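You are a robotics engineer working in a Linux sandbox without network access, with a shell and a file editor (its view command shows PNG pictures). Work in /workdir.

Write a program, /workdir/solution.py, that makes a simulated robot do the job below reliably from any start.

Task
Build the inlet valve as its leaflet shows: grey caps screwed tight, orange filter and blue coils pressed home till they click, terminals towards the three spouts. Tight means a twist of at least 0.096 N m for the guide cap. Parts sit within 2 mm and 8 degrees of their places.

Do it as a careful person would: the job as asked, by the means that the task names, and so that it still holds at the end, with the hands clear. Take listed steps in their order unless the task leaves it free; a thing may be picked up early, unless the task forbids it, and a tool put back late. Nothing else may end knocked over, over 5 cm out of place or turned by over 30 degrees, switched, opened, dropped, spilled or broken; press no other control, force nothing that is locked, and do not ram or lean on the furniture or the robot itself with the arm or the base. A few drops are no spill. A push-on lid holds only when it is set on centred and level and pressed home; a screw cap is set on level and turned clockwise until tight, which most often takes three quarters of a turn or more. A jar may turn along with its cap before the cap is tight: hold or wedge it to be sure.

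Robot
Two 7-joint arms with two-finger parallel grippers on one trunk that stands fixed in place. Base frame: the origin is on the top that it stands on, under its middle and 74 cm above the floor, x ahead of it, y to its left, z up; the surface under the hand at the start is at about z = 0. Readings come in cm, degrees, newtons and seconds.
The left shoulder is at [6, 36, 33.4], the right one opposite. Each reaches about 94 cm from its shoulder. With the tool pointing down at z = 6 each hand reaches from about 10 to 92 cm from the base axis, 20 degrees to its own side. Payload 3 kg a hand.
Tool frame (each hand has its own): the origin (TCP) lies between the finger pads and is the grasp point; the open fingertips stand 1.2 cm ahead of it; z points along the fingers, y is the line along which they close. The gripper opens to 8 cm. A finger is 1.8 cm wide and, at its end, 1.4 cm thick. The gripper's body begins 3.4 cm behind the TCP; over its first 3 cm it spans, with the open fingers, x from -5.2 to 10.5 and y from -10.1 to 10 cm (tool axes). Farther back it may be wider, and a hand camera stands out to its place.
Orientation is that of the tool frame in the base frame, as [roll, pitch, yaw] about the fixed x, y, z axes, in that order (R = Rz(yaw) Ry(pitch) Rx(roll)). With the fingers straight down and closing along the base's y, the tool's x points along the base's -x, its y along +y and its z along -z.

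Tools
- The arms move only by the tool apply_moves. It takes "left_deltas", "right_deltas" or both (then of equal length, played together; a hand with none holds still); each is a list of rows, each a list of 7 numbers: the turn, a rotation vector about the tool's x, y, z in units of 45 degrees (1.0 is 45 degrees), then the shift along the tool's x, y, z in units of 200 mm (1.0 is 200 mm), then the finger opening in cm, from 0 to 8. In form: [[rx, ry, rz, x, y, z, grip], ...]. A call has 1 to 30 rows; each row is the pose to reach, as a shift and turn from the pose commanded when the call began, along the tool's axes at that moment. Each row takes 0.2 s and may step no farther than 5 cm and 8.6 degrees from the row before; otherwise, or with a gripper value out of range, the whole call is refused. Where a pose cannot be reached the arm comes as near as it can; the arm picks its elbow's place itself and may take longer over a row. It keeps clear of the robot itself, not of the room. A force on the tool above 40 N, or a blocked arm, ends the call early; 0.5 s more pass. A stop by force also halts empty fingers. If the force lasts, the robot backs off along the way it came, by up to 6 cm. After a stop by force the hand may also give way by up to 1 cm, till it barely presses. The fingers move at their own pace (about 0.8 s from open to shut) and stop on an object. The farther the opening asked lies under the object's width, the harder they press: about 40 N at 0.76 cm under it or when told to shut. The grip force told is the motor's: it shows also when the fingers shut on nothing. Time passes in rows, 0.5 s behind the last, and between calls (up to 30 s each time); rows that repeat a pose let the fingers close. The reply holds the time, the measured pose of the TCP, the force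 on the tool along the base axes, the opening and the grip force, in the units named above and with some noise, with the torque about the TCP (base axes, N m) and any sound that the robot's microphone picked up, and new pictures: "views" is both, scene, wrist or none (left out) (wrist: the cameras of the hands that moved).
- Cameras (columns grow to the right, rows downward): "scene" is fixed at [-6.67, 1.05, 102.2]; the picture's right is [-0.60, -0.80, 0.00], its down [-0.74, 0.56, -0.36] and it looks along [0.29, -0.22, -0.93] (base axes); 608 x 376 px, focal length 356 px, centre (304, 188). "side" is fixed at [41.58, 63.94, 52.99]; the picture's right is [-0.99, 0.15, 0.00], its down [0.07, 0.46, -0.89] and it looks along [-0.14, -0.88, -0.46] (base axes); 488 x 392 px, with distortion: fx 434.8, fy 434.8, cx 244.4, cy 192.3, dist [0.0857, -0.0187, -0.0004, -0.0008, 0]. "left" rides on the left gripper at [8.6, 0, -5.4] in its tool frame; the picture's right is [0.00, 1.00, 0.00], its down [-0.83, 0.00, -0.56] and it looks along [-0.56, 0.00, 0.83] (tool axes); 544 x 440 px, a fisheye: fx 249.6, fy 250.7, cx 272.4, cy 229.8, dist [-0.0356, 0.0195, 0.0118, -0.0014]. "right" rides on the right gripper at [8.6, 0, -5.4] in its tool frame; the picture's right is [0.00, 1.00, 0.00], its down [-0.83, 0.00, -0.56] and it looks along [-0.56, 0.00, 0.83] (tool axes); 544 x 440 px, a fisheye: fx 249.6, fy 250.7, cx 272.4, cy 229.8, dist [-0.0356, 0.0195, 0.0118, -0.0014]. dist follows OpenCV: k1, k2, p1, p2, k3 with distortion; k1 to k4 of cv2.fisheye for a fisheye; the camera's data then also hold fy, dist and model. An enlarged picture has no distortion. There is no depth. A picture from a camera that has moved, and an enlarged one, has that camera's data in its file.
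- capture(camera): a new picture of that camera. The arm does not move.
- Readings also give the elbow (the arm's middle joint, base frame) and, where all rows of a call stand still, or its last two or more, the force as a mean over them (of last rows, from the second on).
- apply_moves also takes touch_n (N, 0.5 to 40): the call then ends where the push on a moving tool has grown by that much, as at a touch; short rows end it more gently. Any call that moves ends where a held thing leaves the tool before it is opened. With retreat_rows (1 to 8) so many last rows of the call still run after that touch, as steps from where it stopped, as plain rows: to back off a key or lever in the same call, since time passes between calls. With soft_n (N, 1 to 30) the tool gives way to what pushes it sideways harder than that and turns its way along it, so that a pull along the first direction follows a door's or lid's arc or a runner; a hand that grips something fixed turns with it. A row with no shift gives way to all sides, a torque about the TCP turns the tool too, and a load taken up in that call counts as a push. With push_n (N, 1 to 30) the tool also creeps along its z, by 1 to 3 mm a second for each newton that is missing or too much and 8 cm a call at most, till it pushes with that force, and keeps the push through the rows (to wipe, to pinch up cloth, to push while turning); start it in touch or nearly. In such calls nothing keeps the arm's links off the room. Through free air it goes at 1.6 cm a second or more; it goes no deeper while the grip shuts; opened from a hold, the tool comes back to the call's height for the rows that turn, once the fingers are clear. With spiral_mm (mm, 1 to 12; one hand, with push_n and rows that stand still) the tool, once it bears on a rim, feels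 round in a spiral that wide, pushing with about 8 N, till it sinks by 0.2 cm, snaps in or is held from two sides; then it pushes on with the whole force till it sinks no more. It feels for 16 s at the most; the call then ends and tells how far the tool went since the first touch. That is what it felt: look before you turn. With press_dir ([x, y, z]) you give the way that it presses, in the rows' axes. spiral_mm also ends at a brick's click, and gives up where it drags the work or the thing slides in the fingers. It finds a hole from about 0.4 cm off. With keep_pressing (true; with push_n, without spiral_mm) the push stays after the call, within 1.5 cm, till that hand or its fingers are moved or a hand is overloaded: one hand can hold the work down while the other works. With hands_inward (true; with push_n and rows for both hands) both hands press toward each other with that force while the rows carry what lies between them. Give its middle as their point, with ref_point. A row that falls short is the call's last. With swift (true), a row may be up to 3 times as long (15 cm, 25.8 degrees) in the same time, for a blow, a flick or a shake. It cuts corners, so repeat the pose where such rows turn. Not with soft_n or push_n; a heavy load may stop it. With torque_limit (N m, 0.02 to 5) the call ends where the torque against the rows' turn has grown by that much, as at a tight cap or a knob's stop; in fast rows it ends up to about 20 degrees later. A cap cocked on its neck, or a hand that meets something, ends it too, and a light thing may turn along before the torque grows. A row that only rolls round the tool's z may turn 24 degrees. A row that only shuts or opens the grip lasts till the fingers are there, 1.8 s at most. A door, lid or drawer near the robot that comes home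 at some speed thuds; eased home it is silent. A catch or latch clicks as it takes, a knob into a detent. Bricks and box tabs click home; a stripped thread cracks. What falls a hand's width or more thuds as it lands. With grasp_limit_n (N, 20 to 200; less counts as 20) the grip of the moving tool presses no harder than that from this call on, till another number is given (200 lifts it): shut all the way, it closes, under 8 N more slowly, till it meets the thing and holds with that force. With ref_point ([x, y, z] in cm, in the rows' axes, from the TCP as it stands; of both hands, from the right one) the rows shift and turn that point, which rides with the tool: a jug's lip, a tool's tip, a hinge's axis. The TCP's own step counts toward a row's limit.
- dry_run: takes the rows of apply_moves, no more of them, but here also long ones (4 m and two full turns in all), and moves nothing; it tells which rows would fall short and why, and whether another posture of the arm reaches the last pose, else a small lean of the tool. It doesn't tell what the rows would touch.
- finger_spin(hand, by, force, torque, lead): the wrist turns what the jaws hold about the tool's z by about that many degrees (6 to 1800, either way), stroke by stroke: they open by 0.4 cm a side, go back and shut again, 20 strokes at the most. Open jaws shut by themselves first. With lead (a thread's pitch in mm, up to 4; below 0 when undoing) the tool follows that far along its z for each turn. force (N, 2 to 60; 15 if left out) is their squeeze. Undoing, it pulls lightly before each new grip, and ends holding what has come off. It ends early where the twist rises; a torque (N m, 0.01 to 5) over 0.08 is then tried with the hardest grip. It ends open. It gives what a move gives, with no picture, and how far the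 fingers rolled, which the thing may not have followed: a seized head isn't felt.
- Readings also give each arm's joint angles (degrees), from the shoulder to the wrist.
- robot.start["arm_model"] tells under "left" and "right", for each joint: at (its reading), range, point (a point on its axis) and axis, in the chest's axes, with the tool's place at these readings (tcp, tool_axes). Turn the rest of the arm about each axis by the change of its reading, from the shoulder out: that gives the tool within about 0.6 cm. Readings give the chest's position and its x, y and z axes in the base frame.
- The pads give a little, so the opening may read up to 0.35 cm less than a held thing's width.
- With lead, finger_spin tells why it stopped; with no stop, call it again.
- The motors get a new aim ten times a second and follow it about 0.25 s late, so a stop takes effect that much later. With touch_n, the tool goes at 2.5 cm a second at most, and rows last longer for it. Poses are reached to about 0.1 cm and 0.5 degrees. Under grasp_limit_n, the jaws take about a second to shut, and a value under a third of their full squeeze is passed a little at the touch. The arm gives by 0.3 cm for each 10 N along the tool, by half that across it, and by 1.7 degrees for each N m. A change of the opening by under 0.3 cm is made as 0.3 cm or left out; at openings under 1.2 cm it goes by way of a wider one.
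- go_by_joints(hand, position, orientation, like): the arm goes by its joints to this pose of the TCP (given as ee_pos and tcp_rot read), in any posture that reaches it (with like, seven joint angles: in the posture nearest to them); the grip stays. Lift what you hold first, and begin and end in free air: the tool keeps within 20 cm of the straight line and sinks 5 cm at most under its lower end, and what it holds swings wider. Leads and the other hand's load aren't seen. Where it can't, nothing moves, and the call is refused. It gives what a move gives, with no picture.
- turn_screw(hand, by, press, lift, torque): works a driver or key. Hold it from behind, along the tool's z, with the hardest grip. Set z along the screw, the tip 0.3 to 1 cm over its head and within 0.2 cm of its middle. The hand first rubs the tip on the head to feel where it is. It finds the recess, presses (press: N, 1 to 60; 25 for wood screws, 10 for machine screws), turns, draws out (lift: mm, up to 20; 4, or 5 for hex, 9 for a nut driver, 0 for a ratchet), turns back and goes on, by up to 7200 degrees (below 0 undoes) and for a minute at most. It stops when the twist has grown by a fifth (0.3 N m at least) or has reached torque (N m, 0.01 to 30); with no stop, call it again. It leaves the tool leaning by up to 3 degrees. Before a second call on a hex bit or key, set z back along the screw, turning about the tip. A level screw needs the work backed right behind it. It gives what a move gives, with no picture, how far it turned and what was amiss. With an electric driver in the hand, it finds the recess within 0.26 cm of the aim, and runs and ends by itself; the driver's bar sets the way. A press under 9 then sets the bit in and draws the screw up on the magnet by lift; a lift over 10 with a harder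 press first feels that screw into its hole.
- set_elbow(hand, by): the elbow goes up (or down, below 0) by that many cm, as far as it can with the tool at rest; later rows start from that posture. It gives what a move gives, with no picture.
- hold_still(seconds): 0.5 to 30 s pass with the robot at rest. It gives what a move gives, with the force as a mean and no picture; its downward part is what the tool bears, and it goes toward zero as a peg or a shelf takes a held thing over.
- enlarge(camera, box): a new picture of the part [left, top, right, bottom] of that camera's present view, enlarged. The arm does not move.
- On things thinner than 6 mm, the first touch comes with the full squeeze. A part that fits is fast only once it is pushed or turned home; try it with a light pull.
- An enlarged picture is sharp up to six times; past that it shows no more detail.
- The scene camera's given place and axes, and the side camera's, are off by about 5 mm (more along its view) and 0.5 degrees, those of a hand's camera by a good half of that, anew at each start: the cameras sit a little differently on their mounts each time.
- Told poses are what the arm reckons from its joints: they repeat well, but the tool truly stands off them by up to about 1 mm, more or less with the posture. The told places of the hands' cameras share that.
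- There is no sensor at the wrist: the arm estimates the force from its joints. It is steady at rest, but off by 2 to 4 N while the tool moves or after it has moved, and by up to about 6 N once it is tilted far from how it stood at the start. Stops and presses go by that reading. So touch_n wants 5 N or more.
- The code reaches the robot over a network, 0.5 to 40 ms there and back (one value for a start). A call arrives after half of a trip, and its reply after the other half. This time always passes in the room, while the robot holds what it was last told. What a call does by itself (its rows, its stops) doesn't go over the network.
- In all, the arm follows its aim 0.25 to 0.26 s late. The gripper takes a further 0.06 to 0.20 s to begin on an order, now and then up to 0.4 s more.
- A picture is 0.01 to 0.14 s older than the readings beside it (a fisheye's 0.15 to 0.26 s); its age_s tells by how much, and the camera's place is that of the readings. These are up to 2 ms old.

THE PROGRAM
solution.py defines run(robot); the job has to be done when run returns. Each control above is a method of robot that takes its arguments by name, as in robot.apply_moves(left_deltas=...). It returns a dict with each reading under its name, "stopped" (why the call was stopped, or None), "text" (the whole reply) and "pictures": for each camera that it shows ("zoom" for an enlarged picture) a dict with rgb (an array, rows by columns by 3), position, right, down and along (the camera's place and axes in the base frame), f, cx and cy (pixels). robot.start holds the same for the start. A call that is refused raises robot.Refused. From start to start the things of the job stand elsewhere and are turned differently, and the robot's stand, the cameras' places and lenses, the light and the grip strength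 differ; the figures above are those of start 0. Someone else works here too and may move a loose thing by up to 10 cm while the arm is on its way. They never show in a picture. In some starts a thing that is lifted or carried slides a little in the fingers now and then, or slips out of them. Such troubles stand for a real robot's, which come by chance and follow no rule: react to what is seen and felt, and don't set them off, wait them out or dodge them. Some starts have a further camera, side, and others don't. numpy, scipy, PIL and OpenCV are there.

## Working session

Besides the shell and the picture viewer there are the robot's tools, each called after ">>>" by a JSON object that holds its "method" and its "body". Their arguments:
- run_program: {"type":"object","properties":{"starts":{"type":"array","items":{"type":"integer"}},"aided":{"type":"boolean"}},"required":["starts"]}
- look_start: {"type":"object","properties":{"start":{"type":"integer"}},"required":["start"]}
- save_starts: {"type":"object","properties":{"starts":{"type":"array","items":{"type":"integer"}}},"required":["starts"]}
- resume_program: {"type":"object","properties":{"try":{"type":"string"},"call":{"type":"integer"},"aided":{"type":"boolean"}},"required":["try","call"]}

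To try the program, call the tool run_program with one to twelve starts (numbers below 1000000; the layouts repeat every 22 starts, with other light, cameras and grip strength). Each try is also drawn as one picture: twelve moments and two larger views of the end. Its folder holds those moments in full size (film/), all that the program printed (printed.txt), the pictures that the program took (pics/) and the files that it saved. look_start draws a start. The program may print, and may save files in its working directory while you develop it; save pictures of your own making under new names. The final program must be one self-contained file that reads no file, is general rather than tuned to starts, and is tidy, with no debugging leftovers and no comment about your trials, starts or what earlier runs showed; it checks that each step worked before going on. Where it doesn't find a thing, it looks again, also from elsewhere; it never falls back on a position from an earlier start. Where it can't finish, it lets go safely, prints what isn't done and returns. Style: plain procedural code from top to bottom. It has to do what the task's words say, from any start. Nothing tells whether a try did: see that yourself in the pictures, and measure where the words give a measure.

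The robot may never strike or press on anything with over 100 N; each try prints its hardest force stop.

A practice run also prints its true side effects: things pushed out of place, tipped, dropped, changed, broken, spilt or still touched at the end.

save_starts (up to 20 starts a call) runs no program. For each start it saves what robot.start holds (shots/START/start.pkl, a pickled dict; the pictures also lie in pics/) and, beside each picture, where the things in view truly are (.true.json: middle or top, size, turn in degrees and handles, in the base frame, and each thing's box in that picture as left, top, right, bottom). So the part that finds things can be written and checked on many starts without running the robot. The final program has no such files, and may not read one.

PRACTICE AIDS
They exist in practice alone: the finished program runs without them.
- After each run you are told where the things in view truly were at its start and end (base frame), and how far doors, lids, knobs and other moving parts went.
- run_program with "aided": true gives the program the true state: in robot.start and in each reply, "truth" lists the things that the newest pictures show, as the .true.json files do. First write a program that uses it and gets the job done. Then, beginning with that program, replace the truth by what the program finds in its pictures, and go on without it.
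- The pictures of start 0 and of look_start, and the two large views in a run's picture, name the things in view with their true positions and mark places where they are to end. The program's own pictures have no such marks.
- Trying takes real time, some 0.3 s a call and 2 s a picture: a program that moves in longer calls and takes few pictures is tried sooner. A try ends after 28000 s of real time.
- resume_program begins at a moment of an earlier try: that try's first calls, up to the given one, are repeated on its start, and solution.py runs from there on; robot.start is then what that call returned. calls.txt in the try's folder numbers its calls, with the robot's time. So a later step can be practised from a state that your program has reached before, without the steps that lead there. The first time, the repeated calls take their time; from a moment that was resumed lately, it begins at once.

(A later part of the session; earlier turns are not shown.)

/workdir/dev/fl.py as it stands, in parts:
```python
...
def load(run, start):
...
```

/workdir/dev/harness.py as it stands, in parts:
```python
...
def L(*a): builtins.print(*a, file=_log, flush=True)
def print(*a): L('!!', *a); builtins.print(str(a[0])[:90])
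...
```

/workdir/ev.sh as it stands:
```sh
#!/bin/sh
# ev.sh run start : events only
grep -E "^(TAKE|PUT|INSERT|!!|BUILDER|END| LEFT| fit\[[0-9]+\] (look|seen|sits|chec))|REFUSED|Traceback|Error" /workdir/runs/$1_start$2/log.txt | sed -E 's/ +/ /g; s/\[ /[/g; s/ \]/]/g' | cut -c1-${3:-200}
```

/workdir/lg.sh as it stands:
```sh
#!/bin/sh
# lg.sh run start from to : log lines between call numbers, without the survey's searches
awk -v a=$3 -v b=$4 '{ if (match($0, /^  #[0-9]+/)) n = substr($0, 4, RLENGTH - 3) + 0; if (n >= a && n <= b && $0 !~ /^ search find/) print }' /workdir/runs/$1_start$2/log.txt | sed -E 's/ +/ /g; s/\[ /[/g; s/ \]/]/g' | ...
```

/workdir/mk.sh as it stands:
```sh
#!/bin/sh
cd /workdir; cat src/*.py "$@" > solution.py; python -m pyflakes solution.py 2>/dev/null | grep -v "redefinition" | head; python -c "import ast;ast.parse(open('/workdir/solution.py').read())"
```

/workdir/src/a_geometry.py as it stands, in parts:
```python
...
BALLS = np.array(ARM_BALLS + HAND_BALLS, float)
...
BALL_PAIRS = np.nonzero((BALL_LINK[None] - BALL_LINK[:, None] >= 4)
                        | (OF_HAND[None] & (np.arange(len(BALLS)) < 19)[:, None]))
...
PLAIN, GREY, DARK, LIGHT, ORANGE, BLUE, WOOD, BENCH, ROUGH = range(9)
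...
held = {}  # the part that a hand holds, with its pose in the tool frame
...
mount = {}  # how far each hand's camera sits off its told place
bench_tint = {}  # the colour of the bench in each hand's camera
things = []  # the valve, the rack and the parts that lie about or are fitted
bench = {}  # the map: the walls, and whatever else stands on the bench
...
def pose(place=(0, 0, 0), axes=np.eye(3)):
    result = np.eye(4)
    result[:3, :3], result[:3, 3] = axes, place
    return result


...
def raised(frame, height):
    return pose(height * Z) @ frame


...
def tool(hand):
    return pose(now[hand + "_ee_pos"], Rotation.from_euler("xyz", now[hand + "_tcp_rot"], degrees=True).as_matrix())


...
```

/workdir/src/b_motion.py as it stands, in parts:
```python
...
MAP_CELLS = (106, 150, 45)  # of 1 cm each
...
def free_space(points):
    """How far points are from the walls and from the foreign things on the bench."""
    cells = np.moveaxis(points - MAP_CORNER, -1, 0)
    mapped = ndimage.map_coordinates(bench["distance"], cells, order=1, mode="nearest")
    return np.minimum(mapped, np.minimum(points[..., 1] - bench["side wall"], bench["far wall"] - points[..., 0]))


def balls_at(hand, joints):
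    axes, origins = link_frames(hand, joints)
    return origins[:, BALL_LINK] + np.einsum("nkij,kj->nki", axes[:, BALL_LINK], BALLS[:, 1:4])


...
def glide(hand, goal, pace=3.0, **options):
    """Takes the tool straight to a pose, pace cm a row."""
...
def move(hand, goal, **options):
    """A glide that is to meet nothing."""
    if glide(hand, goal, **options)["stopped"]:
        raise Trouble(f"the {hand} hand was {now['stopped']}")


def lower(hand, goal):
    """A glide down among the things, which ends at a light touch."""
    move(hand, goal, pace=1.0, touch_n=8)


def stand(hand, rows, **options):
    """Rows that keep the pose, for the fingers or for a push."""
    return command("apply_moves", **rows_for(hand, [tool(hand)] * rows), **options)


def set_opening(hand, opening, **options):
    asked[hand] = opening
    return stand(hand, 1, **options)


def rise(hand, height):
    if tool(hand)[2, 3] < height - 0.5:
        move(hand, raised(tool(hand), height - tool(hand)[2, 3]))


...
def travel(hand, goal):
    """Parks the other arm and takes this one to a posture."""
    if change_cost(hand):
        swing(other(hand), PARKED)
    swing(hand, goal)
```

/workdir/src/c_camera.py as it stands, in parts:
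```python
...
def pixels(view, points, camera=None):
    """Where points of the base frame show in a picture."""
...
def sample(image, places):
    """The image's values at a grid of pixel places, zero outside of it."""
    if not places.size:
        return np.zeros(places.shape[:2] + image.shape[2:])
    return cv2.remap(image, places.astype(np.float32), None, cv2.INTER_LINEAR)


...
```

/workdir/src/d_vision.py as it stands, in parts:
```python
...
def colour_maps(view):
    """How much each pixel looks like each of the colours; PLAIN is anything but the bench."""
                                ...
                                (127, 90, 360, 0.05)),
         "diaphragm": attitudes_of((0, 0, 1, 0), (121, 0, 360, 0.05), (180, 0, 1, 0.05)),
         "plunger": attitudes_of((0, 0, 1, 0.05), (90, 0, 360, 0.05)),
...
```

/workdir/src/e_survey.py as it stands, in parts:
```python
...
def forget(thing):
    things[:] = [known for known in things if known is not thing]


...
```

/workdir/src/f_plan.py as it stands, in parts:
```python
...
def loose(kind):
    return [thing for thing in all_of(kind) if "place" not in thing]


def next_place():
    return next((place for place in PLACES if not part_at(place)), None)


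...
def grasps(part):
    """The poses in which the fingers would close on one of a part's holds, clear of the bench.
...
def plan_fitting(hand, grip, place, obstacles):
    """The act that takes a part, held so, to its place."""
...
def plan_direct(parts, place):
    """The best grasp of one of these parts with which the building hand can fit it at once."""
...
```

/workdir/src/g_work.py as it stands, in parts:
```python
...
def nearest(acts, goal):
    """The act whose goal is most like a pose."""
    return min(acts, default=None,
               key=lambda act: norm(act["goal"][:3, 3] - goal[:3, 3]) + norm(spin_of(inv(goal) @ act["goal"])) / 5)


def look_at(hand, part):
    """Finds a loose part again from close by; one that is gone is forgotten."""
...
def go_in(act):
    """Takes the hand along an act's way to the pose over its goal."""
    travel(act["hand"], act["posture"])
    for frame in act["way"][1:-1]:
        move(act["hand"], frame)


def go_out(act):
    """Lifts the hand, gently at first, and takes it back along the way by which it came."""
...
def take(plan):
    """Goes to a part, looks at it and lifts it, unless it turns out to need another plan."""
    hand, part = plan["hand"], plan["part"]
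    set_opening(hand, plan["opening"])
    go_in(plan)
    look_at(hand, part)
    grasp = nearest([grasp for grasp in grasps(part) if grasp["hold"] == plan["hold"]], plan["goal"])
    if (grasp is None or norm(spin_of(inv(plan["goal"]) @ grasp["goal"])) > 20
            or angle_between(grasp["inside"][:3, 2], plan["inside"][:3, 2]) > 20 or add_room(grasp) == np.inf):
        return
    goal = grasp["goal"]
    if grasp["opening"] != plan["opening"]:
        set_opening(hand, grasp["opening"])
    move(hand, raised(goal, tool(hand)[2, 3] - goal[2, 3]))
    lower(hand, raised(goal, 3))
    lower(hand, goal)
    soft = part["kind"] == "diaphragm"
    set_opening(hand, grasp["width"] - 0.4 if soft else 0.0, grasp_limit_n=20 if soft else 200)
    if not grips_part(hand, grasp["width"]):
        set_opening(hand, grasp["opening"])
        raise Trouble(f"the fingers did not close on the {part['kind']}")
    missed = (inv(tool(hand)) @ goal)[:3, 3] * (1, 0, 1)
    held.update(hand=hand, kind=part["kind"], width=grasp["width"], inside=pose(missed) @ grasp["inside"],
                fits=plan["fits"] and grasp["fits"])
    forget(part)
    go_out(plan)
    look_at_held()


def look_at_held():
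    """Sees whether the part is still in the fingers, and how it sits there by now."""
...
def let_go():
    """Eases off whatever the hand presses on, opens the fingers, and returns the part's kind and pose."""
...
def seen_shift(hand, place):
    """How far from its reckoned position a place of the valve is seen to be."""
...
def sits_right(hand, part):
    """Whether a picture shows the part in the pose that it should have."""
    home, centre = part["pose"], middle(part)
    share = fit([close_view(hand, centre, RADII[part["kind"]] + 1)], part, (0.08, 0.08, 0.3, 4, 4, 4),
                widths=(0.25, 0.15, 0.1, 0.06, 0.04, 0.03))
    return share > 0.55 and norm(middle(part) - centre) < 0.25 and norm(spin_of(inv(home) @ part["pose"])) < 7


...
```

```bash
cd /workdir && ./ev.sh 025 4 170 | grep -v "look_at [dfp]\|seen_shift" | sed -n 6,90p | sed -E 's/ real [0-9]+//; s/look_at_held/held/; s/share //; s/diaphragm/dia/g'
```

```text
 LEFT filter [0.14 -0.02 -0.08]
 fit[19] sits_right filter 0.86 at [36.68 -23.43 4.36] tilt 0.5 moved [0.13 0.02 -0.12] [0. 0.44 0.06] TRUE [36.6, -23.5, 4.5] tilt 0 yaw -90.0
TAKE dia left at [48.77 2.25 0.65] hold 0 skew 0 lean -0 fits True cost 1.7 open 2.8 way 2 h14 #103
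 fit[21] held dia 0.18 at [48.91 2.12 12.58] tilt 1.5 moved [0.04 0.03 0.05] [-0.06 -1.45 -0.] TRUE [49.0, 2.0, 0.7] tilt 0 yaw -12.0
!! the dia has left the fingers
TAKE dia left at [15.61 -11.3 0.65] hold 0 skew 0 lean -0 fits True cost 2.0 open 2.8 way 2 h14 #121
 fit[24] held dia 0.07 at [15.76 -11.42 12.73] tilt 0.3 moved [0.02 -0.01 0.03] [-0.06 -0.04 -0.] TRUE [15.8, -11.4, 0.7] tilt 0 yaw -116.0
!! the dia has left the fingers
TAKE dia left at [15.6 -11.23 0.65] hold 0 skew 0 lean -0 fits True cost 2.1 open 2.8 way 2 h14 #139
 fit[27] held dia 0.09 at [15.74 -11.33 12.55] tilt 0.6 moved [0.04 -0. 0.03] [-0.03 -0.17 0.01] TRUE [15.8, -11.3, 0.7] tilt 0 yaw -118.0
!! the dia has left the fingers
TAKE dia left at [15.58 -11.13 0.65] hold 0 skew 0 lean -0 fits True cost 2.1 open 2.8 way 2 h14 #157
 fit[30] held dia 0.10 at [15.48 -11.32 12.7] tilt 0.2 moved [0.28 -0. 0.02] [-0.02 -0.17 0.01] TRUE [15.8, -11.2, 0.7] tilt 0 yaw -120.0
!! the dia has left the fingers
TAKE dia left at [15.53 -11.05 0.65] hold 0 skew 0 lean -0 fits True cost 2.1 open 2.8 way 2 h14 #175
 fit[33] held dia 0.09 at [15.34 -11.33 12.68] tilt 0.4 moved [0.28 -0. 0.02] [-0.02 -0.19 0.01] TRUE [15.8, -11.2, 0.7] tilt 0 yaw -121.0
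!! the dia has left the fingers
TAKE dia left at [15.57 -11.03 0.65] hold 0 skew 0 lean -0 fits True cost 2.1 open 2.8 way 2 h14 #193
 fit[36] held dia 0.81 at [15.7 -11.27 12.7] tilt 1.4 moved [-0.04 -0.05 -0.05] [0.1 1.4 -0.08] TRUE [15.7, -11.3, 12.6] tilt 0 yaw -119.0
INSERT ('dia', 0.0, 0.0) #205
 fit[38] held dia 0.75 at [30.85 -23.38 5.54] tilt 1.1 moved [0.07 0.06 -0.08] [-0.22 0.75 0.1] TRUE [31.0, -23.4, 5.4] tilt 1 yaw -44.0
 LEFT dia [-0.04 -0.06 0.19]
 fit[39] sits_right dia 0.75 at [30.95 -23.45 3.88] tilt 0.3 moved [0.03 0.03 0.08] [0.12 0.09 0.75] TRUE [31.0, -23.5, 3.9] tilt 9 yaw -45.0
TAKE dia left at [49.07 2.11 0.65] hold 0 skew 0 lean -0 fits True cost 1.6 open 2.8 way 2 h14 #219
 fit[41] held dia 0.79 at [48.89 2.19 12.86] tilt 2.6 moved [0.08 0.03 -0.09] [-0.09 -2.65 0.1] TRUE [49.0, 2.2, 12.8] tilt 0 yaw -8.0
INSERT ('dia', 0.0, 5.2) #231
 fit[43] held dia 0.78 at [30.94 -18.31 5.61] tilt 0.2 moved [0.06 -0.02 -0.05] [0.11 -0.53 0.03] TRUE [31.0, -18.4, 5.4] tilt 3 yaw -23.0
 LEFT dia [-0.06 -0.05 0.45]
 fit[44] sits_right dia 0.90 at [30.96 -18.23 3.91] tilt 2.5 moved [-0.03 0.07 0.09] [-1.01 -2.36 -0.1] TRUE [31.0, -18.3, 3.8] tilt 0 yaw -22.0
TAKE dia left at [33.39 -40.72 0.65] hold 0 skew 0 lean 10 fits False cost 3.5 open 2.8 way 2 h14 #245
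 fit[46] held dia 0.08 at [33.64 -40.92 12.82] tilt 0.3 moved [-0.01 0. -0.01] [0. 0.08 -0.] TRUE [33.6, -40.8, 0.7] tilt 0 yaw -86.0
!! the dia has left the fingers
TAKE dia right at [33.5 -40.71 0.65] hold 0 skew 0 lean -0 fits False cost 6.2 open 2.8 way 2 h9 #265
!! the fingers did not close on the dia
TAKE dia right at [33.59 -40.71 0.65] hold 0 skew 0 lean -0 fits False cost 5.4 open 2.8 way 2 h9 #277
 fit[50] held dia 0.72 at [33.52 -40.41 7.84] tilt 1.6 moved [0.04 0.06 -0.08] [0.04 1.57 0.02] TRUE [33.6, -40.5, 7.8] tilt 0 yaw -81.0
PUT dia at [43. -4. 0.] lean -0 tilt 2 cost 4.0 goal z 1.81 #289
 fit[51] held dia 0.76 at [43.09 -4.07 2.5] tilt 4.8 moved [-0.14 0. 0.15] [0.17 3.01 -0.04] TRUE [43.0, -4.1, 2.6] tilt 0 yaw -111.0
TAKE dia left at [43.06 -4.04 0.65] hold 0 skew 0 lean -0 fits True cost 1.7 open 2.8 way 2 h14 #300
!! the fingers did not close on the dia
TAKE dia left at [43.03 -4.03 0.65] hold 0 skew 0 lean -0 fits True cost 1.3 open 2.8 way 2 h14 #312
 fit[54] held dia 0.77 at [43.15 -4.1 12.92] tilt 2.3 moved [-0.08 0.01 -0.1] [0.08 -2.11 -0.01] TRUE [43.1, -4.1, 12.9] tilt 1 yaw -111.0
INSERT ('dia', 0.0, -5.2) #324
 fit[56] held dia 0.76 at [30.83 -28.65 5.48] tilt 1.3 moved [0.1 0.02 -0.11] [0.03 -1.28 0.] TRUE [30.9, -28.7, 5.3] tilt 2 yaw -81.0
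 LEFT dia [0.01 -0.08 0.17]
 fit[57] sits_right dia 0.91 at [30.98 -28.65 3.87] tilt 2.9 moved [0.01 0.01 0.09] [1.2 -2.61 -0.1] TRUE [31.0, -28.7, 3.8] tilt 0 yaw -81.0
TAKE plunger left at [29.35 -0.85 1.9] hold 0 skew 0 lean -0 fits True cost 1.5 open 2.3 way 2 h14 #338
 fit[60] held plunger 0.72 at [29.46 -0.8 12.82] tilt 0.1 moved [-0.2 0.05 0.07] [-0.12 0.09 0.] TRUE [29.4, -1.0, 12.9] tilt 0 yaw 90.0
INSERT ('plunger', 0.0, 0.0) #351
 fit[62] held plunger 0.78 at [30.96 -23.39 7.2] tilt 0.3 moved [0.04 -0. 0.1] [0.32 -0.13 0.] TRUE [30.7, -23.3, 7.3] tilt 0 yaw 0.0
 LEFT plunger [-0.03 -0.06 0.4]
 fit[63] sits_right plunger 0.16 at [30.98 -23.39 5.08] tilt 1.1 moved [0. 0.03 -0.13] [-0.86 -0.91 -0.05] TRUE [33.3, -28.2, 1.4] tilt 90 yaw -152.0
!! the plunger does not sit right
TAKE plunger left at [33.55 -0.83 1.9] hold 0 skew 0 lean -0 fits True cost 1.1 open 2.3 way 2 h14 #367
 fit[66] held plunger 0.67 at [33.61 -0.89 13.06] tilt 1.3 moved [-0.05 0.05 -0.] [-0.22 -1.41 -0.] TRUE [33.6, -0.9, 13.0] tilt 1 yaw 90.0
INSERT ('plunger', 0.0, 0.0) #380
 #381 REFUSED go_by_joints was refused: it found no way there; nothing moved [-12. 9. 73. 122. 4. 43. 90.]
 fit[68] held plunger 0.71 at [30.8 -23.43 7.33] tilt 2.8 moved [0.2 0. -0.03] [0.53 -2.59 0.03] TRUE [30.9, -23.4, 7.2] tilt 1 yaw 45.0
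 LEFT plunger [0.05 0.02 0.06]
 fit[69] sits_right plunger 0.77 at [30.98 -23.4 5.19] tilt 1.0 moved [-0.03 0.05 -0.05] [-0.09 0.9 -0.01] TRUE [31.0, -23.5, 5.2] tilt 0 yaw 45.0
TAKE plunger left at [30.98 -23.39 5.08] hold 0 skew 0 lean -0 fits True cost 1.3 open 2.3 way 2 h14 #397
 fit[72] held plunger 0.46 at [31.08 -23.34 13.12] tilt 2.1 moved [0.18 -0. -0.1] [0.05 -0.65 0.] TRUE [31.0, -23.4, 13.2] tilt 0 yaw 46.0
INSERT ('plunger', 0.0, 5.2) #410
 fit[74] held plunger 0.71 at [30.98 -18.34 7.21] tilt 2.6 moved [-0.05 0.01 0.01] [0.58 -2.71 0.03] TRUE [31.0, -18.3, 7.2] tilt 2 yaw 136.0
 LEFT plunger [0.04 0. -0.09]
 fit[75] sits_right plunger 0.71 at [30.97 -18.2 5.24] tilt 0.4 moved [-0. 0.06 -0.01] [0.02 0.28 0.04] TRUE [30.9, -18.2, 5.2] tilt 0 yaw 137.0
TAKE plunger left at [25.15 -0.86 1.9] hold 0 skew 0 lean -0 fits True cost 1.0 open 2.3 way 2 h14 #425
 fit[78] held plunger 0.68 at [25.37 -0.9 13.09] tilt 2.4 moved [-0.04 0.01 -0.03] [-0.1 -2.42 -0.] TRUE [25.4, -0.9, 13.1] tilt 0 yaw 90.0
INSERT ('plunger', 0.0, -5.2) #438
 fit[80] held plunger 0.77 at [30.98 -28.68 7.18] tilt 1.9 moved [-0.02 0.01 0.03] [0.05 -1.89 0.] TRUE [31.0, -28.7, 7.1] tilt 2 yaw 90.0
 LEFT plunger [0.05 -0.07 -0.05]
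 fit[81] sits_right plunger 0.80 at [30.95 -28.65 5.12] tilt 0.4 moved [-0.03 0.01 -0.1] [0.19 0.14 0.] TRUE [31.0, -28.7, 5.2] tilt 0 yaw 89.0
TAKE cap right at [22.17 -51.55 1.31] hold 0 skew 0 lean 10 fits False cost 16.0 open 2.8 way 2 h14 #453
 fit[82] look_at cap 0.65 at [22.28 -51.55 1.34] tilt 111.9 moved [0.02 0.01 0.03] [-1.44 0.05 -2.39] TRUE [22.4, -51.7, 1.3] tilt 111 yaw 78.0
!! the right hand was stopped in row 4 (right hand): the arm was blocked; the commanded pose is now the measured one
PUT cap at [43. -4. 0.] lean -55 tilt 47 cost 10.7 goal z 3.85 #469
!! the right arm was stopped on its way: stopped (right hand): the arm was blocked; the commanded pose is now the measured one
PUT cap at [43. -4. 0.] lean -55 tilt 47 cost 10.6 goal z 3.85 #471
 fit[83] held cap 0.62 at [42.73 -3.73 4.59] tilt 44.0 moved [-0.46 0.03 -0.12] [-0. 3.22 0.02] TRUE [42.8, -3.9, 4.7] tilt 45 yaw 114.0
!! Not fitted: cap, cap, cap, coil, coil, coil
END 728s
```

```bash
cd /workdir && grep -h -A2 "grasp_limit_n': 20}" runs/025_start*/log.txt runs/020_start*/log.txt | grep -v "^--" | sed -E 's/.*#([0-9]+).*\] op ([0-9.]+) ([0-9.]+).*/\1:\2,\3/' | cut -c1-14 | paste - - - | column -c 200; ./lg.sh 025 4 455 475 220
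```

```text
 #455 667s go l dq 0 [58.14 1.43 41.36] q[19 10 19 94 -13 74 34] F[1.0, 1.5, -0.1] op 1.29 0.1
 #456 670s go l dq 0 [49.03 35.95 65.66] q[0 -25 0 100 0 90 0] F[0.2, -0.1, -0.8] op 1.29 0.0
 #457 672s go r dq 0 [34.67 -11.37 24.67] q[8 -18 17 153 52 64 -34] F[-0.6, 0.5, -1.4] op 2.87 0.1
 #458 674s go r dq 0 [48.32 -36.01 20.46] q[5 -13 -3 158 101 20 -54] F[-2.1, 2.2, -2.0] op 2.87 0.1
 #459 676s go r dq 2 [22.3 -50.55 14.05] q[4 -7 -25 163 148 -26 -70] F[-1.8, 0.7, -1.8] op 2.87 0.1
 search look_at cap 0.72 [22.27 -51.56 1.31] off 0.09 tilt 110
 fit[82] look_at cap share 0.65 at [22.28 -51.55 1.34] tilt 111.9 moved [0.02 0.01 0.03] [-1.44 0.05 -2.39] TRUE [22.4, -51.7, 1.3] tilt 111 yaw 78.0
 #462 678s ap r n1 [22.34 -50.56 14.04] q[4 -7 -25 163 148 -26 -70] F[-1.9, 0.5, -1.7] op 2.87 0.1
 #463 679s ap r n1 [22.52 -50.68 14.03] q[4 -7 -26 162 150 -26 -72] F[-1.9, 2.7, -1.9] op 2.87 0.0
 #464 683s ap r n10 {'touch_n': 8} [22.5 -50.62 4.5] q[14 17 -29 162 144 -3 -56] F[-0.1, 1.1, -2.1] op 2.87 0.1
 #465 685s ap r n3 {'touch_n': 8} [22.51 -50.61 1.56] q[14 25 -28 160 145 2 -54] F[-0.4, 1.9, 0.9] op 2.87 0.1
 #466 686s ap r n1 {'grasp_limit_n': 200} [22.51 -50.61 1.55] q[14 25 -28 160 145 2 -54] F[-0.7, 1.7, 0.8] op 1.05 37.1
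 #467 687s ap r n2 [22.48 -50.63 3.52] q[13 20 -28 161 143 -2 -54] F[0.1, 1.8, -2.5] op 1.05 37.2
 #468 689s ap r n4 [22.48 -50.57 13.84] q[-6 -6 -16 162 151 -25 -74] F[-0.5, 2.2, -0.5] op 1.05 37.0 the right forearm leant on something, up to 29 N stopped in row 4 (right hand): the arm was blocked
!! the right hand was stopped in row 4 (right hand): the arm was blocked; the commanded pose is now the measured one
STEP #469
PUT cap at [43. -4. 0.] lean -55 tilt 47 cost 10.7 goal z 3.85 #469
 #470 700s go r dq 84 [22.54 -50.61 13.97] q[-6 -6 -16 162 151 -25 -74] F[-1.6, 2.2, -0.9] op 1.05 36.7 the right forearm leant on something, up to 24 N stopped (right hand): the arm was blocked
!! the right arm was stopped on its way: stopped (right hand): the arm was blocked; the commanded pose is now the measured one
PUT cap at [43. -4. 0.] lean -55 tilt 47 cost 10.6 goal z 3.85 #471
 #472 706s go r dq 3 [47.96 -29.48 40.68] q[19 -38 2 157 104 0 -79] F[-0.4, -0.2, -4.5] op 1.05 36.8
 #473 710s go r dq 3 [43.15 -4.17 14.03] q[92 29 -37 124 -35 65 -41] F[-0.4, 3.1, -1.3] op 1.05 36.5
 #474 714s ap r n9 {'touch_n': 8} [43.06 -4.24 5.85] q[89 40 -34 122 -32 57 -38] F[-0.1, 2.7, -1.3] op 1.05 37.6
 fit[83] look_at_held cap share 0.62 at [42.73 -3.73 4.59] tilt 44.0 moved [-0.46 0.03 -0.12] [-0. 3.22 0.02] TRUE [42.8, -3.9, 4.7] tilt 45 yaw 114.0bash: column: command not found
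```

```bash
cd /workdir && grep -h -A2 "grasp_limit_n': 20}" runs/025_start*/log.txt runs/020_start*/log.txt | grep -v "^--" | sed -E 's/.*#([0-9]+).*\] op ([0-9.]+) ([0-9.]+).*/\2,\3/' | cut -c1-10 | paste - - - | paste - - - ; cat > t2.py <<'EOF'
from dev.fl import *
globals().update(S)
states, lens = pickle.load(open('runs/025_start4/states.pkl', 'rb'))
st = pickle.loads(states[453]); things[:] = st['things']; bench.update(st['bench'])
bench["distance"] = ndimage.distance_transform_edt(bench['heights'][..., None] <= np.arange(MAP_CELLS[2])) - 0.5
for q in ([4,-7,-25,163,148,-26,-70], [4,-7,-26,162,150,-26,-72], [-6,-6,-16,162,151,-25,-74]):
    c = balls_at('right', q)[0]; a, b = BALL_PAIRS
    own = norm(c[a] - c[b], axis=-1) - BALLS[a, 4] - BALLS[b, 4]
    fs = free_space(c) - BALLS[:, 4]
    print(q, 'own', own.min().round(1), a[own.argmin()], b[own.argmin()], 'room', fs.min().round(1), fs.argmin(), c[fs.argmin()], bench['side wall'])
    print(c[16:28].round(0).tolist())
EOF
python t2.py; ls runs/025_start4/film
```

```text
0.66,12.7	1.47,0.0	0.91,0.1	0.66,13.1	0.73,0.0	0.73,0.3	0.66,10.5	0.77,0.1	0.77,0.1
0.66,12.8	0.73,0.0	0.73,0.1	0.7,10.9	0.77,0.1	0.77,0.1	0.88,4.8	0.88,3.9	0.88,4.2
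0.84,5.1	0.84,4.1	0.84,3.9	0.7,11.3	0.8,0.1	0.8,0.0	1.23,0.2	2.83,0.1	!! the fin
0.88,4.2	0.88,4.0	0.88,4.4	1.15,0.2	2.76,0.1	!! the fin	0.88,3.8	0.88,4.2	0.88,4.2
0.9,3.2	0.9,3.3	0.9,2.7	0.88,3.4	0.88,3.4	0.88,3.5	0.87,4.1	0.87,3.9	0.87,3.8
0.93,3.2	0.89,3.2	0.89,3.3	0.89,3.0	0.89,2.4	0.89,2.6	0.93,3.0	0.93,3.2	0.93,3.1
0.63,11.9	0.89,0.0	0.89,0.1	0.88,4.0	0.88,4.0	0.88,4.2	0.84,4.5	0.84,4.1	0.84,4.3
0.84,4.7	0.84,4.8	0.84,4.0	0.88,4.0	0.88,3.5	0.88,4.5	0.9,3.4	0.9,3.0	0.9,3.0
0.88,3.1	0.88,3.2	0.88,3.4	0.88,4.0	0.88,3.6	0.88,3.7	0.86,3.8	0.86,3.9	0.86,4.1
0.81,0.0	2.81,0.0	!! the fin	0.93,3.0	0.93,3.7	0.93,3.1	0.93,3.1	0.93,2.8	0.93,3.2
0.63,13.3	0.89,0.0	0.89,0.1	0.85,4.2	0.85,4.0	0.85,4.0	0.89,3.2	0.89,4.4	0.89,3.7
[4, -7, -25, 163, 148, -26, -70] own 4.3 0 27 room 1.4 21 [ 32.89 -53.59  35.06] -60.0
[[23.0, -44.0, 54.0], [25.0, -49.0, 51.0], [28.0, -52.0, 47.0], [30.0, -54.0, 42.0], [32.0, -50.0, 34.0], [33.0, -54.0, 35.0], [32.0, -46.0, 34.0], [23.0, -46.0, 38.0], [23.0, -47.0, 33.0], [23.0, -48.0, 27.0], [28.0, -50.0, 26.0], [17.0, -47.0, 26.0]]
[4, -7, -26, 162, 150, -26, -72] own 4.6 0 27 room 0.7 21 [ 32.81 -54.33  35.38] -60.0
[[23.0, -44.0, 54.0], [25.0, -49.0, 51.0], [28.0, -53.0, 47.0], [30.0, -55.0, 42.0], [32.0, -51.0, 35.0], [33.0, -54.0, 35.0], [32.0, -47.0, 34.0], [23.0, -47.0, 38.0], [23.0, -48.0, 33.0], [23.0, -48.0, 27.0], [28.0, -50.0, 26.0], [18.0, -47.0, 27.0]]
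[-6, -6, -16, 162, 151, -25, -74] own 5.7 0 27 room 0.7 21 [ 32.69 -54.34  35.21] -60.0
[[24.0, -44.0, 54.0], [26.0, -49.0, 51.0], [28.0, -53.0, 47.0], [30.0, -54.0, 42.0], [32.0, -51.0, 35.0], [33.0, -54.0, 35.0], [32.0, -47.0, 34.0], [23.0, -47.0, 38.0], [23.0, -47.0, 33.0], [23.0, -48.0, 27.0], [28.0, -50.0, 26.0], [18.0, -47.0, 26.0]]
00_0s.png
01_35s.png
02_61s.png
03_93s.png
04_152s.png
05_190s.png
06_239s.png
07_296s.png
08_366s.png
09_477s.png
10_588s.png
11_728s.png
```

```bash
cd /workdir && cat > dev/x1.py <<'EOF'

def finish():
    hand = 'left'; place = next_place()
    for grip in (0.0, 0.9):
        plan = plan_direct(loose('diaphragm'), place); part = plan['part']
        set_opening(hand, plan['opening']); go_in(plan); look_at(hand, part)
        grasp = nearest([g for g in grasps(part) if g['hold'] == 0], plan['goal']); goal = grasp['goal']
        move(hand, raised(goal, tool(hand)[2, 3] - goal[2, 3])); lower(hand, raised(goal, 3)); lower(hand, goal)
        set_opening(hand, grip, grasp_limit_n=20); stand(hand, 3)
        missed = (inv(tool(hand)) @ goal)[:3, 3] * (1, 0, 1)
        held.update(hand=hand, kind='diaphragm', width=1.2, inside=pose(missed) @ grasp['inside'], fits=True); forget(part); go_out(plan)
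        inside = held['inside']; look_at_held(); held['inside'] = inside
        act = plan_fitting(hand, held, place, things); travel(hand, act['posture'])
        home = seen_shift(hand, place) @ act['home']; move(hand, act['way'][1]); goal = home @ inv(inside)
        for dx in (0, 0.1, -0.1, 0.25):
            g = goal @ pose(dx * X); lower(hand, raised(g, 1.0)); glide(hand, raised(g, -0.15), pace=0.12, touch_n=6)
            L('TRY', grip, dx, (inv(goal) @ tool(hand))[:3, 3]); look_at_held(); held['inside'] = inside
            if dx == 0.25:
                stand(hand, 3, push_n=8, spiral_mm=3); L('SPIRAL', (inv(goal) @ tool(hand))[:3, 3]); look_at_held(); held['inside'] = inside
            else: move(hand, raised(g, 1.5), pace=0.5)
        let_go(); p = dict(kind='diaphragm', pose=home, floor=3.1); things.append(p); rise(hand, 14); sits_right(hand, p); p['place'] = place
        place = next_place()
EOF
echo "RESUME = ('025_start4', 103)" > /tmp/resume.py; ./mk.sh dev/harness.py /tmp/resume.py dev/x1.py
cat > t2.py <<'EOF'
from dev.fl import *
globals().update(S)
for run, st in (('025', 4), ('025', 6), ('025', 8)):
    d = f'runs/{run}_start{st}/'; th, b = pickle.load(open(d + 'stock.pkl', 'rb')); mount.update(b['mount']); bench_tint.update(b['tint'])
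    metas = {f: json.load(open(f)) for f in sorted(glob.glob(d + 'pics/*.json')) if 'true' not in f and 'zoom' not in f}
    for v in b['views']:
        f = min(metas, key=lambda f: np.abs(np.array(metas[f]['position']) - v['position']).sum()); v = dict(v, rgb=np.array(Image.open(f[:-5] + '.png').convert('RGB')))
        if v['position'][1] > b['side wall'] + 35: continue
        ys = b['side wall'] + np.arange(-3, 4, .1); g = np.stack(np.meshgrid(np.arange(20, 45.), ys, [0.], indexing='ij'), -1)[:, :, 0]
        m = np.median(sample(colour_maps(v)[BENCH], pixels(v, g)), 0); print(st, np.round(v['position']), b['side wall'], 'edge', ys[np.argmax(m > .5)].round(1), f)
EOF
python t2.py
```

```text
4 [ 34. -38.  42.] -60.0 edge -59.3 runs/025_start4/pics/021_right.json
4 [ 29. -43.  42.] -60.0 edge -59.3 runs/025_start4/pics/026_right.json
4 [ 63. -45.  45.] -60.0 edge -59.1 runs/025_start4/pics/036_right.json
6 [ 29. -58.  42.] -75.0 edge -74.4 runs/025_start6/pics/026_right.json
6 [ 63. -48.  45.] -75.0 edge -74.2 runs/025_start6/pics/032_right.json
8 [ 29. -62.  42.] -80.0 edge -79.3 runs/025_start8/pics/025_right.json
8 [ 63. -48.  45.] -80.0 edge -79.0 runs/025_start8/pics/031_right.json
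```

>>> {"method": "resume_program", "body": {"try": "025_start4", "call": 103, "aided": true}}

```text
start 4: the program ran to its end; ended at 306 s after 87 calls; force stops 0; side effects: none; picture: runs/026_start4/film.png
truly, at the start (base frame, cm): valve diaphragm middle [33.5, -40.9, 0.7], turned -89.0 degrees; valve plunger middle [25.3, -1.0, 1.9], turned 90.0 degrees; valve diaphragm middle [15.8, -11.5, 0.7], turned -115.0 degrees; valve plunger middle [29.5, -1.0, 1.9], turned 90.0 degrees; valve diaphragm middle [48.9, 2.0, 0.7], turned -12.0 degrees; valve plunger middle [33.7, -1.0, 1.9], turned 90.0 degrees; guide cap middle [21.4, -28.8, 1.3], turned -32.0 degrees; valve coil middle [39.3, -50.7, 1.4], turned 80.0 degrees; guide cap middle [22.4, -51.7, 1.3], turned 78.0 degrees; valve coil middle [43.4, -25.5, 1.4], turned 21.0 degrees; guide cap middle [41.1, -13.7, 1.3], turned 148.0 degrees; valve coil middle [22.6, -38.9, 1.4], turned -25.0 degrees; inlet filter middle [44.2, 6.1, 1.4], turned -8.0 degrees; valve leaflet middle [60.8, -23.4, 13.3], turned -95.0 degrees; blue plug middle [32.4, 11.8, 3.1], turned 90.0 degrees; brown plug middle [28.6, 11.8, 3.1], turned 90.0 degrees
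truly, at the end (base frame, cm): valve diaphragm middle [33.5, -40.9, 0.7], turned -89.0 degrees; valve plunger middle [25.3, -1.0, 1.9], turned 90.0 degrees; valve diaphragm middle [31.0, -18.2, 3.8], turned -134.0 degrees; valve plunger middle [29.5, -1.0, 1.9], turned 90.0 degrees; valve diaphragm middle [31.0, -23.4, 3.8], turned 0.0 degrees; valve plunger middle [33.7, -1.0, 1.9], turned 90.0 degrees; guide cap middle [21.4, -28.8, 1.3], turned -32.0 degrees; valve coil middle [39.3, -50.7, 1.4], turned 80.0 degrees; guide cap middle [22.4, -51.7, 1.3], turned 78.0 degrees; valve coil middle [43.4, -25.5, 1.4], turned 21.0 degrees; guide cap middle [41.1, -13.7, 1.3], turned 148.0 degrees; valve coil middle [22.6, -38.9, 1.4], turned -25.0 degrees; inlet filter middle [36.6, -23.5, 4.5], turned -90.0 degrees; valve leaflet middle [60.8, -23.4, 13.3], turned -95.0 degrees; blue plug middle [32.4, 11.8, 3.1], turned 90.0 degrees; brown plug middle [28.6, 11.8, 3.1], turned 90.0 degrees
```

```bash
cd /workdir && grep -E "TRY|SPIRAL|held|sits_right|spiral|grasp_limit|Error|'touch_n': 6" runs/026_start4/log.txt | sed -E 's/ +/ /g; s/q\[[^]]*\]//' | cut -c1-250
```

```text
 #111 190s ap l n1 {'grasp_limit_n': 20} [48.96 2.04 1.91]  F[0.9, 0.6, -0.1] op 0.56 32.5
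 fit[1] look_at_held diaphragm share 0.34 at [49.1 1.96 12.71] tilt 2.0 moved [-0.21 0.01 0.05] [-0.03 -1.84 -0. ] TRUE [48.9, 2.0, 12.8] tilt 0 yaw -10.0
 #122 205s ap l n10 {'touch_n': 6} [ 30.99 -23.55 5.05]  F[0.5, 1.0, 0.3] op 0.59 19.5 stopped in row 10 (left hand): TOUCH
TRY 0.0 0 [-0.03 -0.07 0. ]
 fit[3] look_at_held diaphragm share 0.64 at [ 31.04 -23.56 3.81] tilt 0.3 moved [-0.07 0.02 -0.02] [ 0.1 0.27 -0.01] TRUE [31.0, -23.5, 3.8] tilt 0 yaw -10.0
 #127 211s ap l n10 {'touch_n': 6} [ 30.99 -23.5 5.1 ]  F[2.7, 0.0, 2.6] op 0.59 19.1
TRY 0.0 0.1 [-0. -0.02 -0.05]
 fit[4] look_at_held diaphragm share 0.60 at [ 31.02 -23.49 3.81] tilt 1.8 moved [-0.03 0. -0. ] [ 0.05 1.64 -0. ] TRUE [31.0, -23.5, 3.8] tilt 1 yaw -10.0
 #132 216s ap l n10 {'touch_n': 6} [ 31.04 -23.49 5.42]  F[-1.1, 0.6, 0.5] op 0.59 19.4 stopped in row 8 (left hand): TOUCH
TRY 0.0 -0.1 [-0.04 0.01 -0.37]
 fit[5] look_at_held diaphragm share 0.68 at [ 30.62 -23.25 4.27] tilt 0.2 moved [ 0.46 0. -0.1 ] [-0.02 0.19 -0. ] TRUE [31.1, -23.5, 4.1] tilt 7 yaw -8.0
 #137 222s ap l n10 {'touch_n': 6} [ 30.92 -23.36 5.14]  F[2.2, -1.2, 4.5] op 0.59 18.8
TRY 0.0 0.25 [ 0.13 0.06 -0.09]
 fit[6] look_at_held diaphragm share 0.57 at [ 30.47 -23.11 3.94] tilt 1.8 moved [ 0.48 -0.01 -0.05] [-0.12 1.28 0.03] TRUE [31.0, -23.4, 3.9] tilt 6 yaw -8.0
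 #140 231s ap l n3 {'push_n': 8, 'spiral_mm': 3} [ 31.08 -23.4 5.01]  F[-0.3, 0.9, 0.8] op 0.59 18.9 the left tool went since the first touch: [0.15, -0.03, -0.13] stopped in row 3 (left hand): it sank and bears again, or is held from two sides
SPIRAL [-0.03 0.11 0.04]
 fit[7] look_at_held diaphragm share 0.57 at [ 31.09 -23.41 3.8 ] tilt 2.7 moved [-0.05 0. -0.05] [-0.01 1.79 0. ] TRUE [31.1, -23.4, 3.8] tilt 1 yaw 0.0
 fit[8] sits_right diaphragm share 0.86 at [ 31.01 -23.42 3.86] tilt 3.9 moved [0.02 0.05 0.07] [-3.57 -1.97 0.31] TRUE [31.0, -23.4, 3.8] tilt 0 yaw 0.0
 #154 248s ap l n1 {'grasp_limit_n': 20} [ 15.8 -11.32 1.82]  F[0.1, 0.3, -0.6] op 0.91 3.5
 fit[10] look_at_held diaphragm share 0.75 at [ 15.82 -11.3 12.87] tilt 1.0 moved [-0.02 0.03 -0.02] [-0.08 1.13 0.04] TRUE [15.8, -11.3, 12.9] tilt 0 yaw -116.0
 #165 264s ap l n10 {'touch_n': 6} [ 31.02 -18.23 4.92]  F[1.1, 1.6, 2.7] op 0.91 3.4
TRY 0.9 0 [-0.02 0.04 0.08]
 fit[12] look_at_held diaphragm share 0.60 at [ 31.02 -18.23 3.77] tilt 0.6 moved [ 0. 0. -0.02] [ 0.04 0.42 -0. ] TRUE [31.0, -18.2, 3.8] tilt 0 yaw -131.0
 #170 270s ap l n10 {'touch_n': 6} [ 31.01 -18.29 4.99]  F[0.5, 0.0, 1.3] op 0.91 3.6 stopped in row 10 (left hand): TOUCH
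TRY 0.9 0.1 [-0.02 -0.02 0.01]
 fit[13] look_at_held diaphragm share 0.67 at [ 30.98 -18.28 3.92] tilt 1.5 moved [ 0.01 0. -0.09] [ 0. -1. 0.01] TRUE [31.0, -18.2, 3.9] tilt 4 yaw -132.0
 #175 275s ap l n10 {'touch_n': 6} [ 31.06 -18.27 5.23]  F[-1.0, 1.5, 0.0] op 0.91 2.8 stopped in row 10 (left hand): TOUCH
TRY 0.9 -0.1 [-0.06 0.01 -0.23]
 fit[14] look_at_held diaphragm share 0.68 at [ 30.6 -18.16 4.27] tilt 0.6 moved [ 0.46 -0.01 -0.21] [-0.06 -0.65 -0. ] TRUE [31.1, -18.2, 4.1] tilt 9 yaw -133.0
 #180 281s ap l n10 {'touch_n': 6} [ 30.82 -18.25 5.19]  F[-0.2, 0.5, 0.6] op 0.91 2.6 stopped in row 10 (left hand): TOUCH
TRY 0.9 0.25 [ 0.17 -0.03 -0.19]
 fit[15] look_at_held diaphragm share 0.66 at [ 31.16 -18.34 4.01] tilt 1.4 moved [-0.39 0. 0.04] [-0. -1.26 0.01] TRUE [30.9, -18.2, 4.1] tilt 3 yaw -134.0
 #183 300s ap l n3 {'push_n': 8, 'spiral_mm': 3} [ 30.72 -18.19 4.89]  F[1.1, 0.3, 6.8] op 0.91 3.6 the left tool went since the first touch: [-0.05, 0.03, -0.28]
SPIRAL [0.28 0. 0.11]
 fit[16] look_at_held diaphragm share 0.55 at [ 30.57 -18.15 3.73] tilt 2.8 moved [ 0.15 0. -0.01] [ 0.11 -2.72 0.01] TRUE [31.0, -18.2, 3.8] tilt 1 yaw -134.0
 fit[17] sits_right diaphragm share 0.90 at [ 31.03 -18.21 3.76] tilt 1.5 moved [ 0.04 0.06 -0.07] [-1.01 -1.3 0.01] TRUE [31.0, -18.2, 3.8] tilt 0 yaw -134.0
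```

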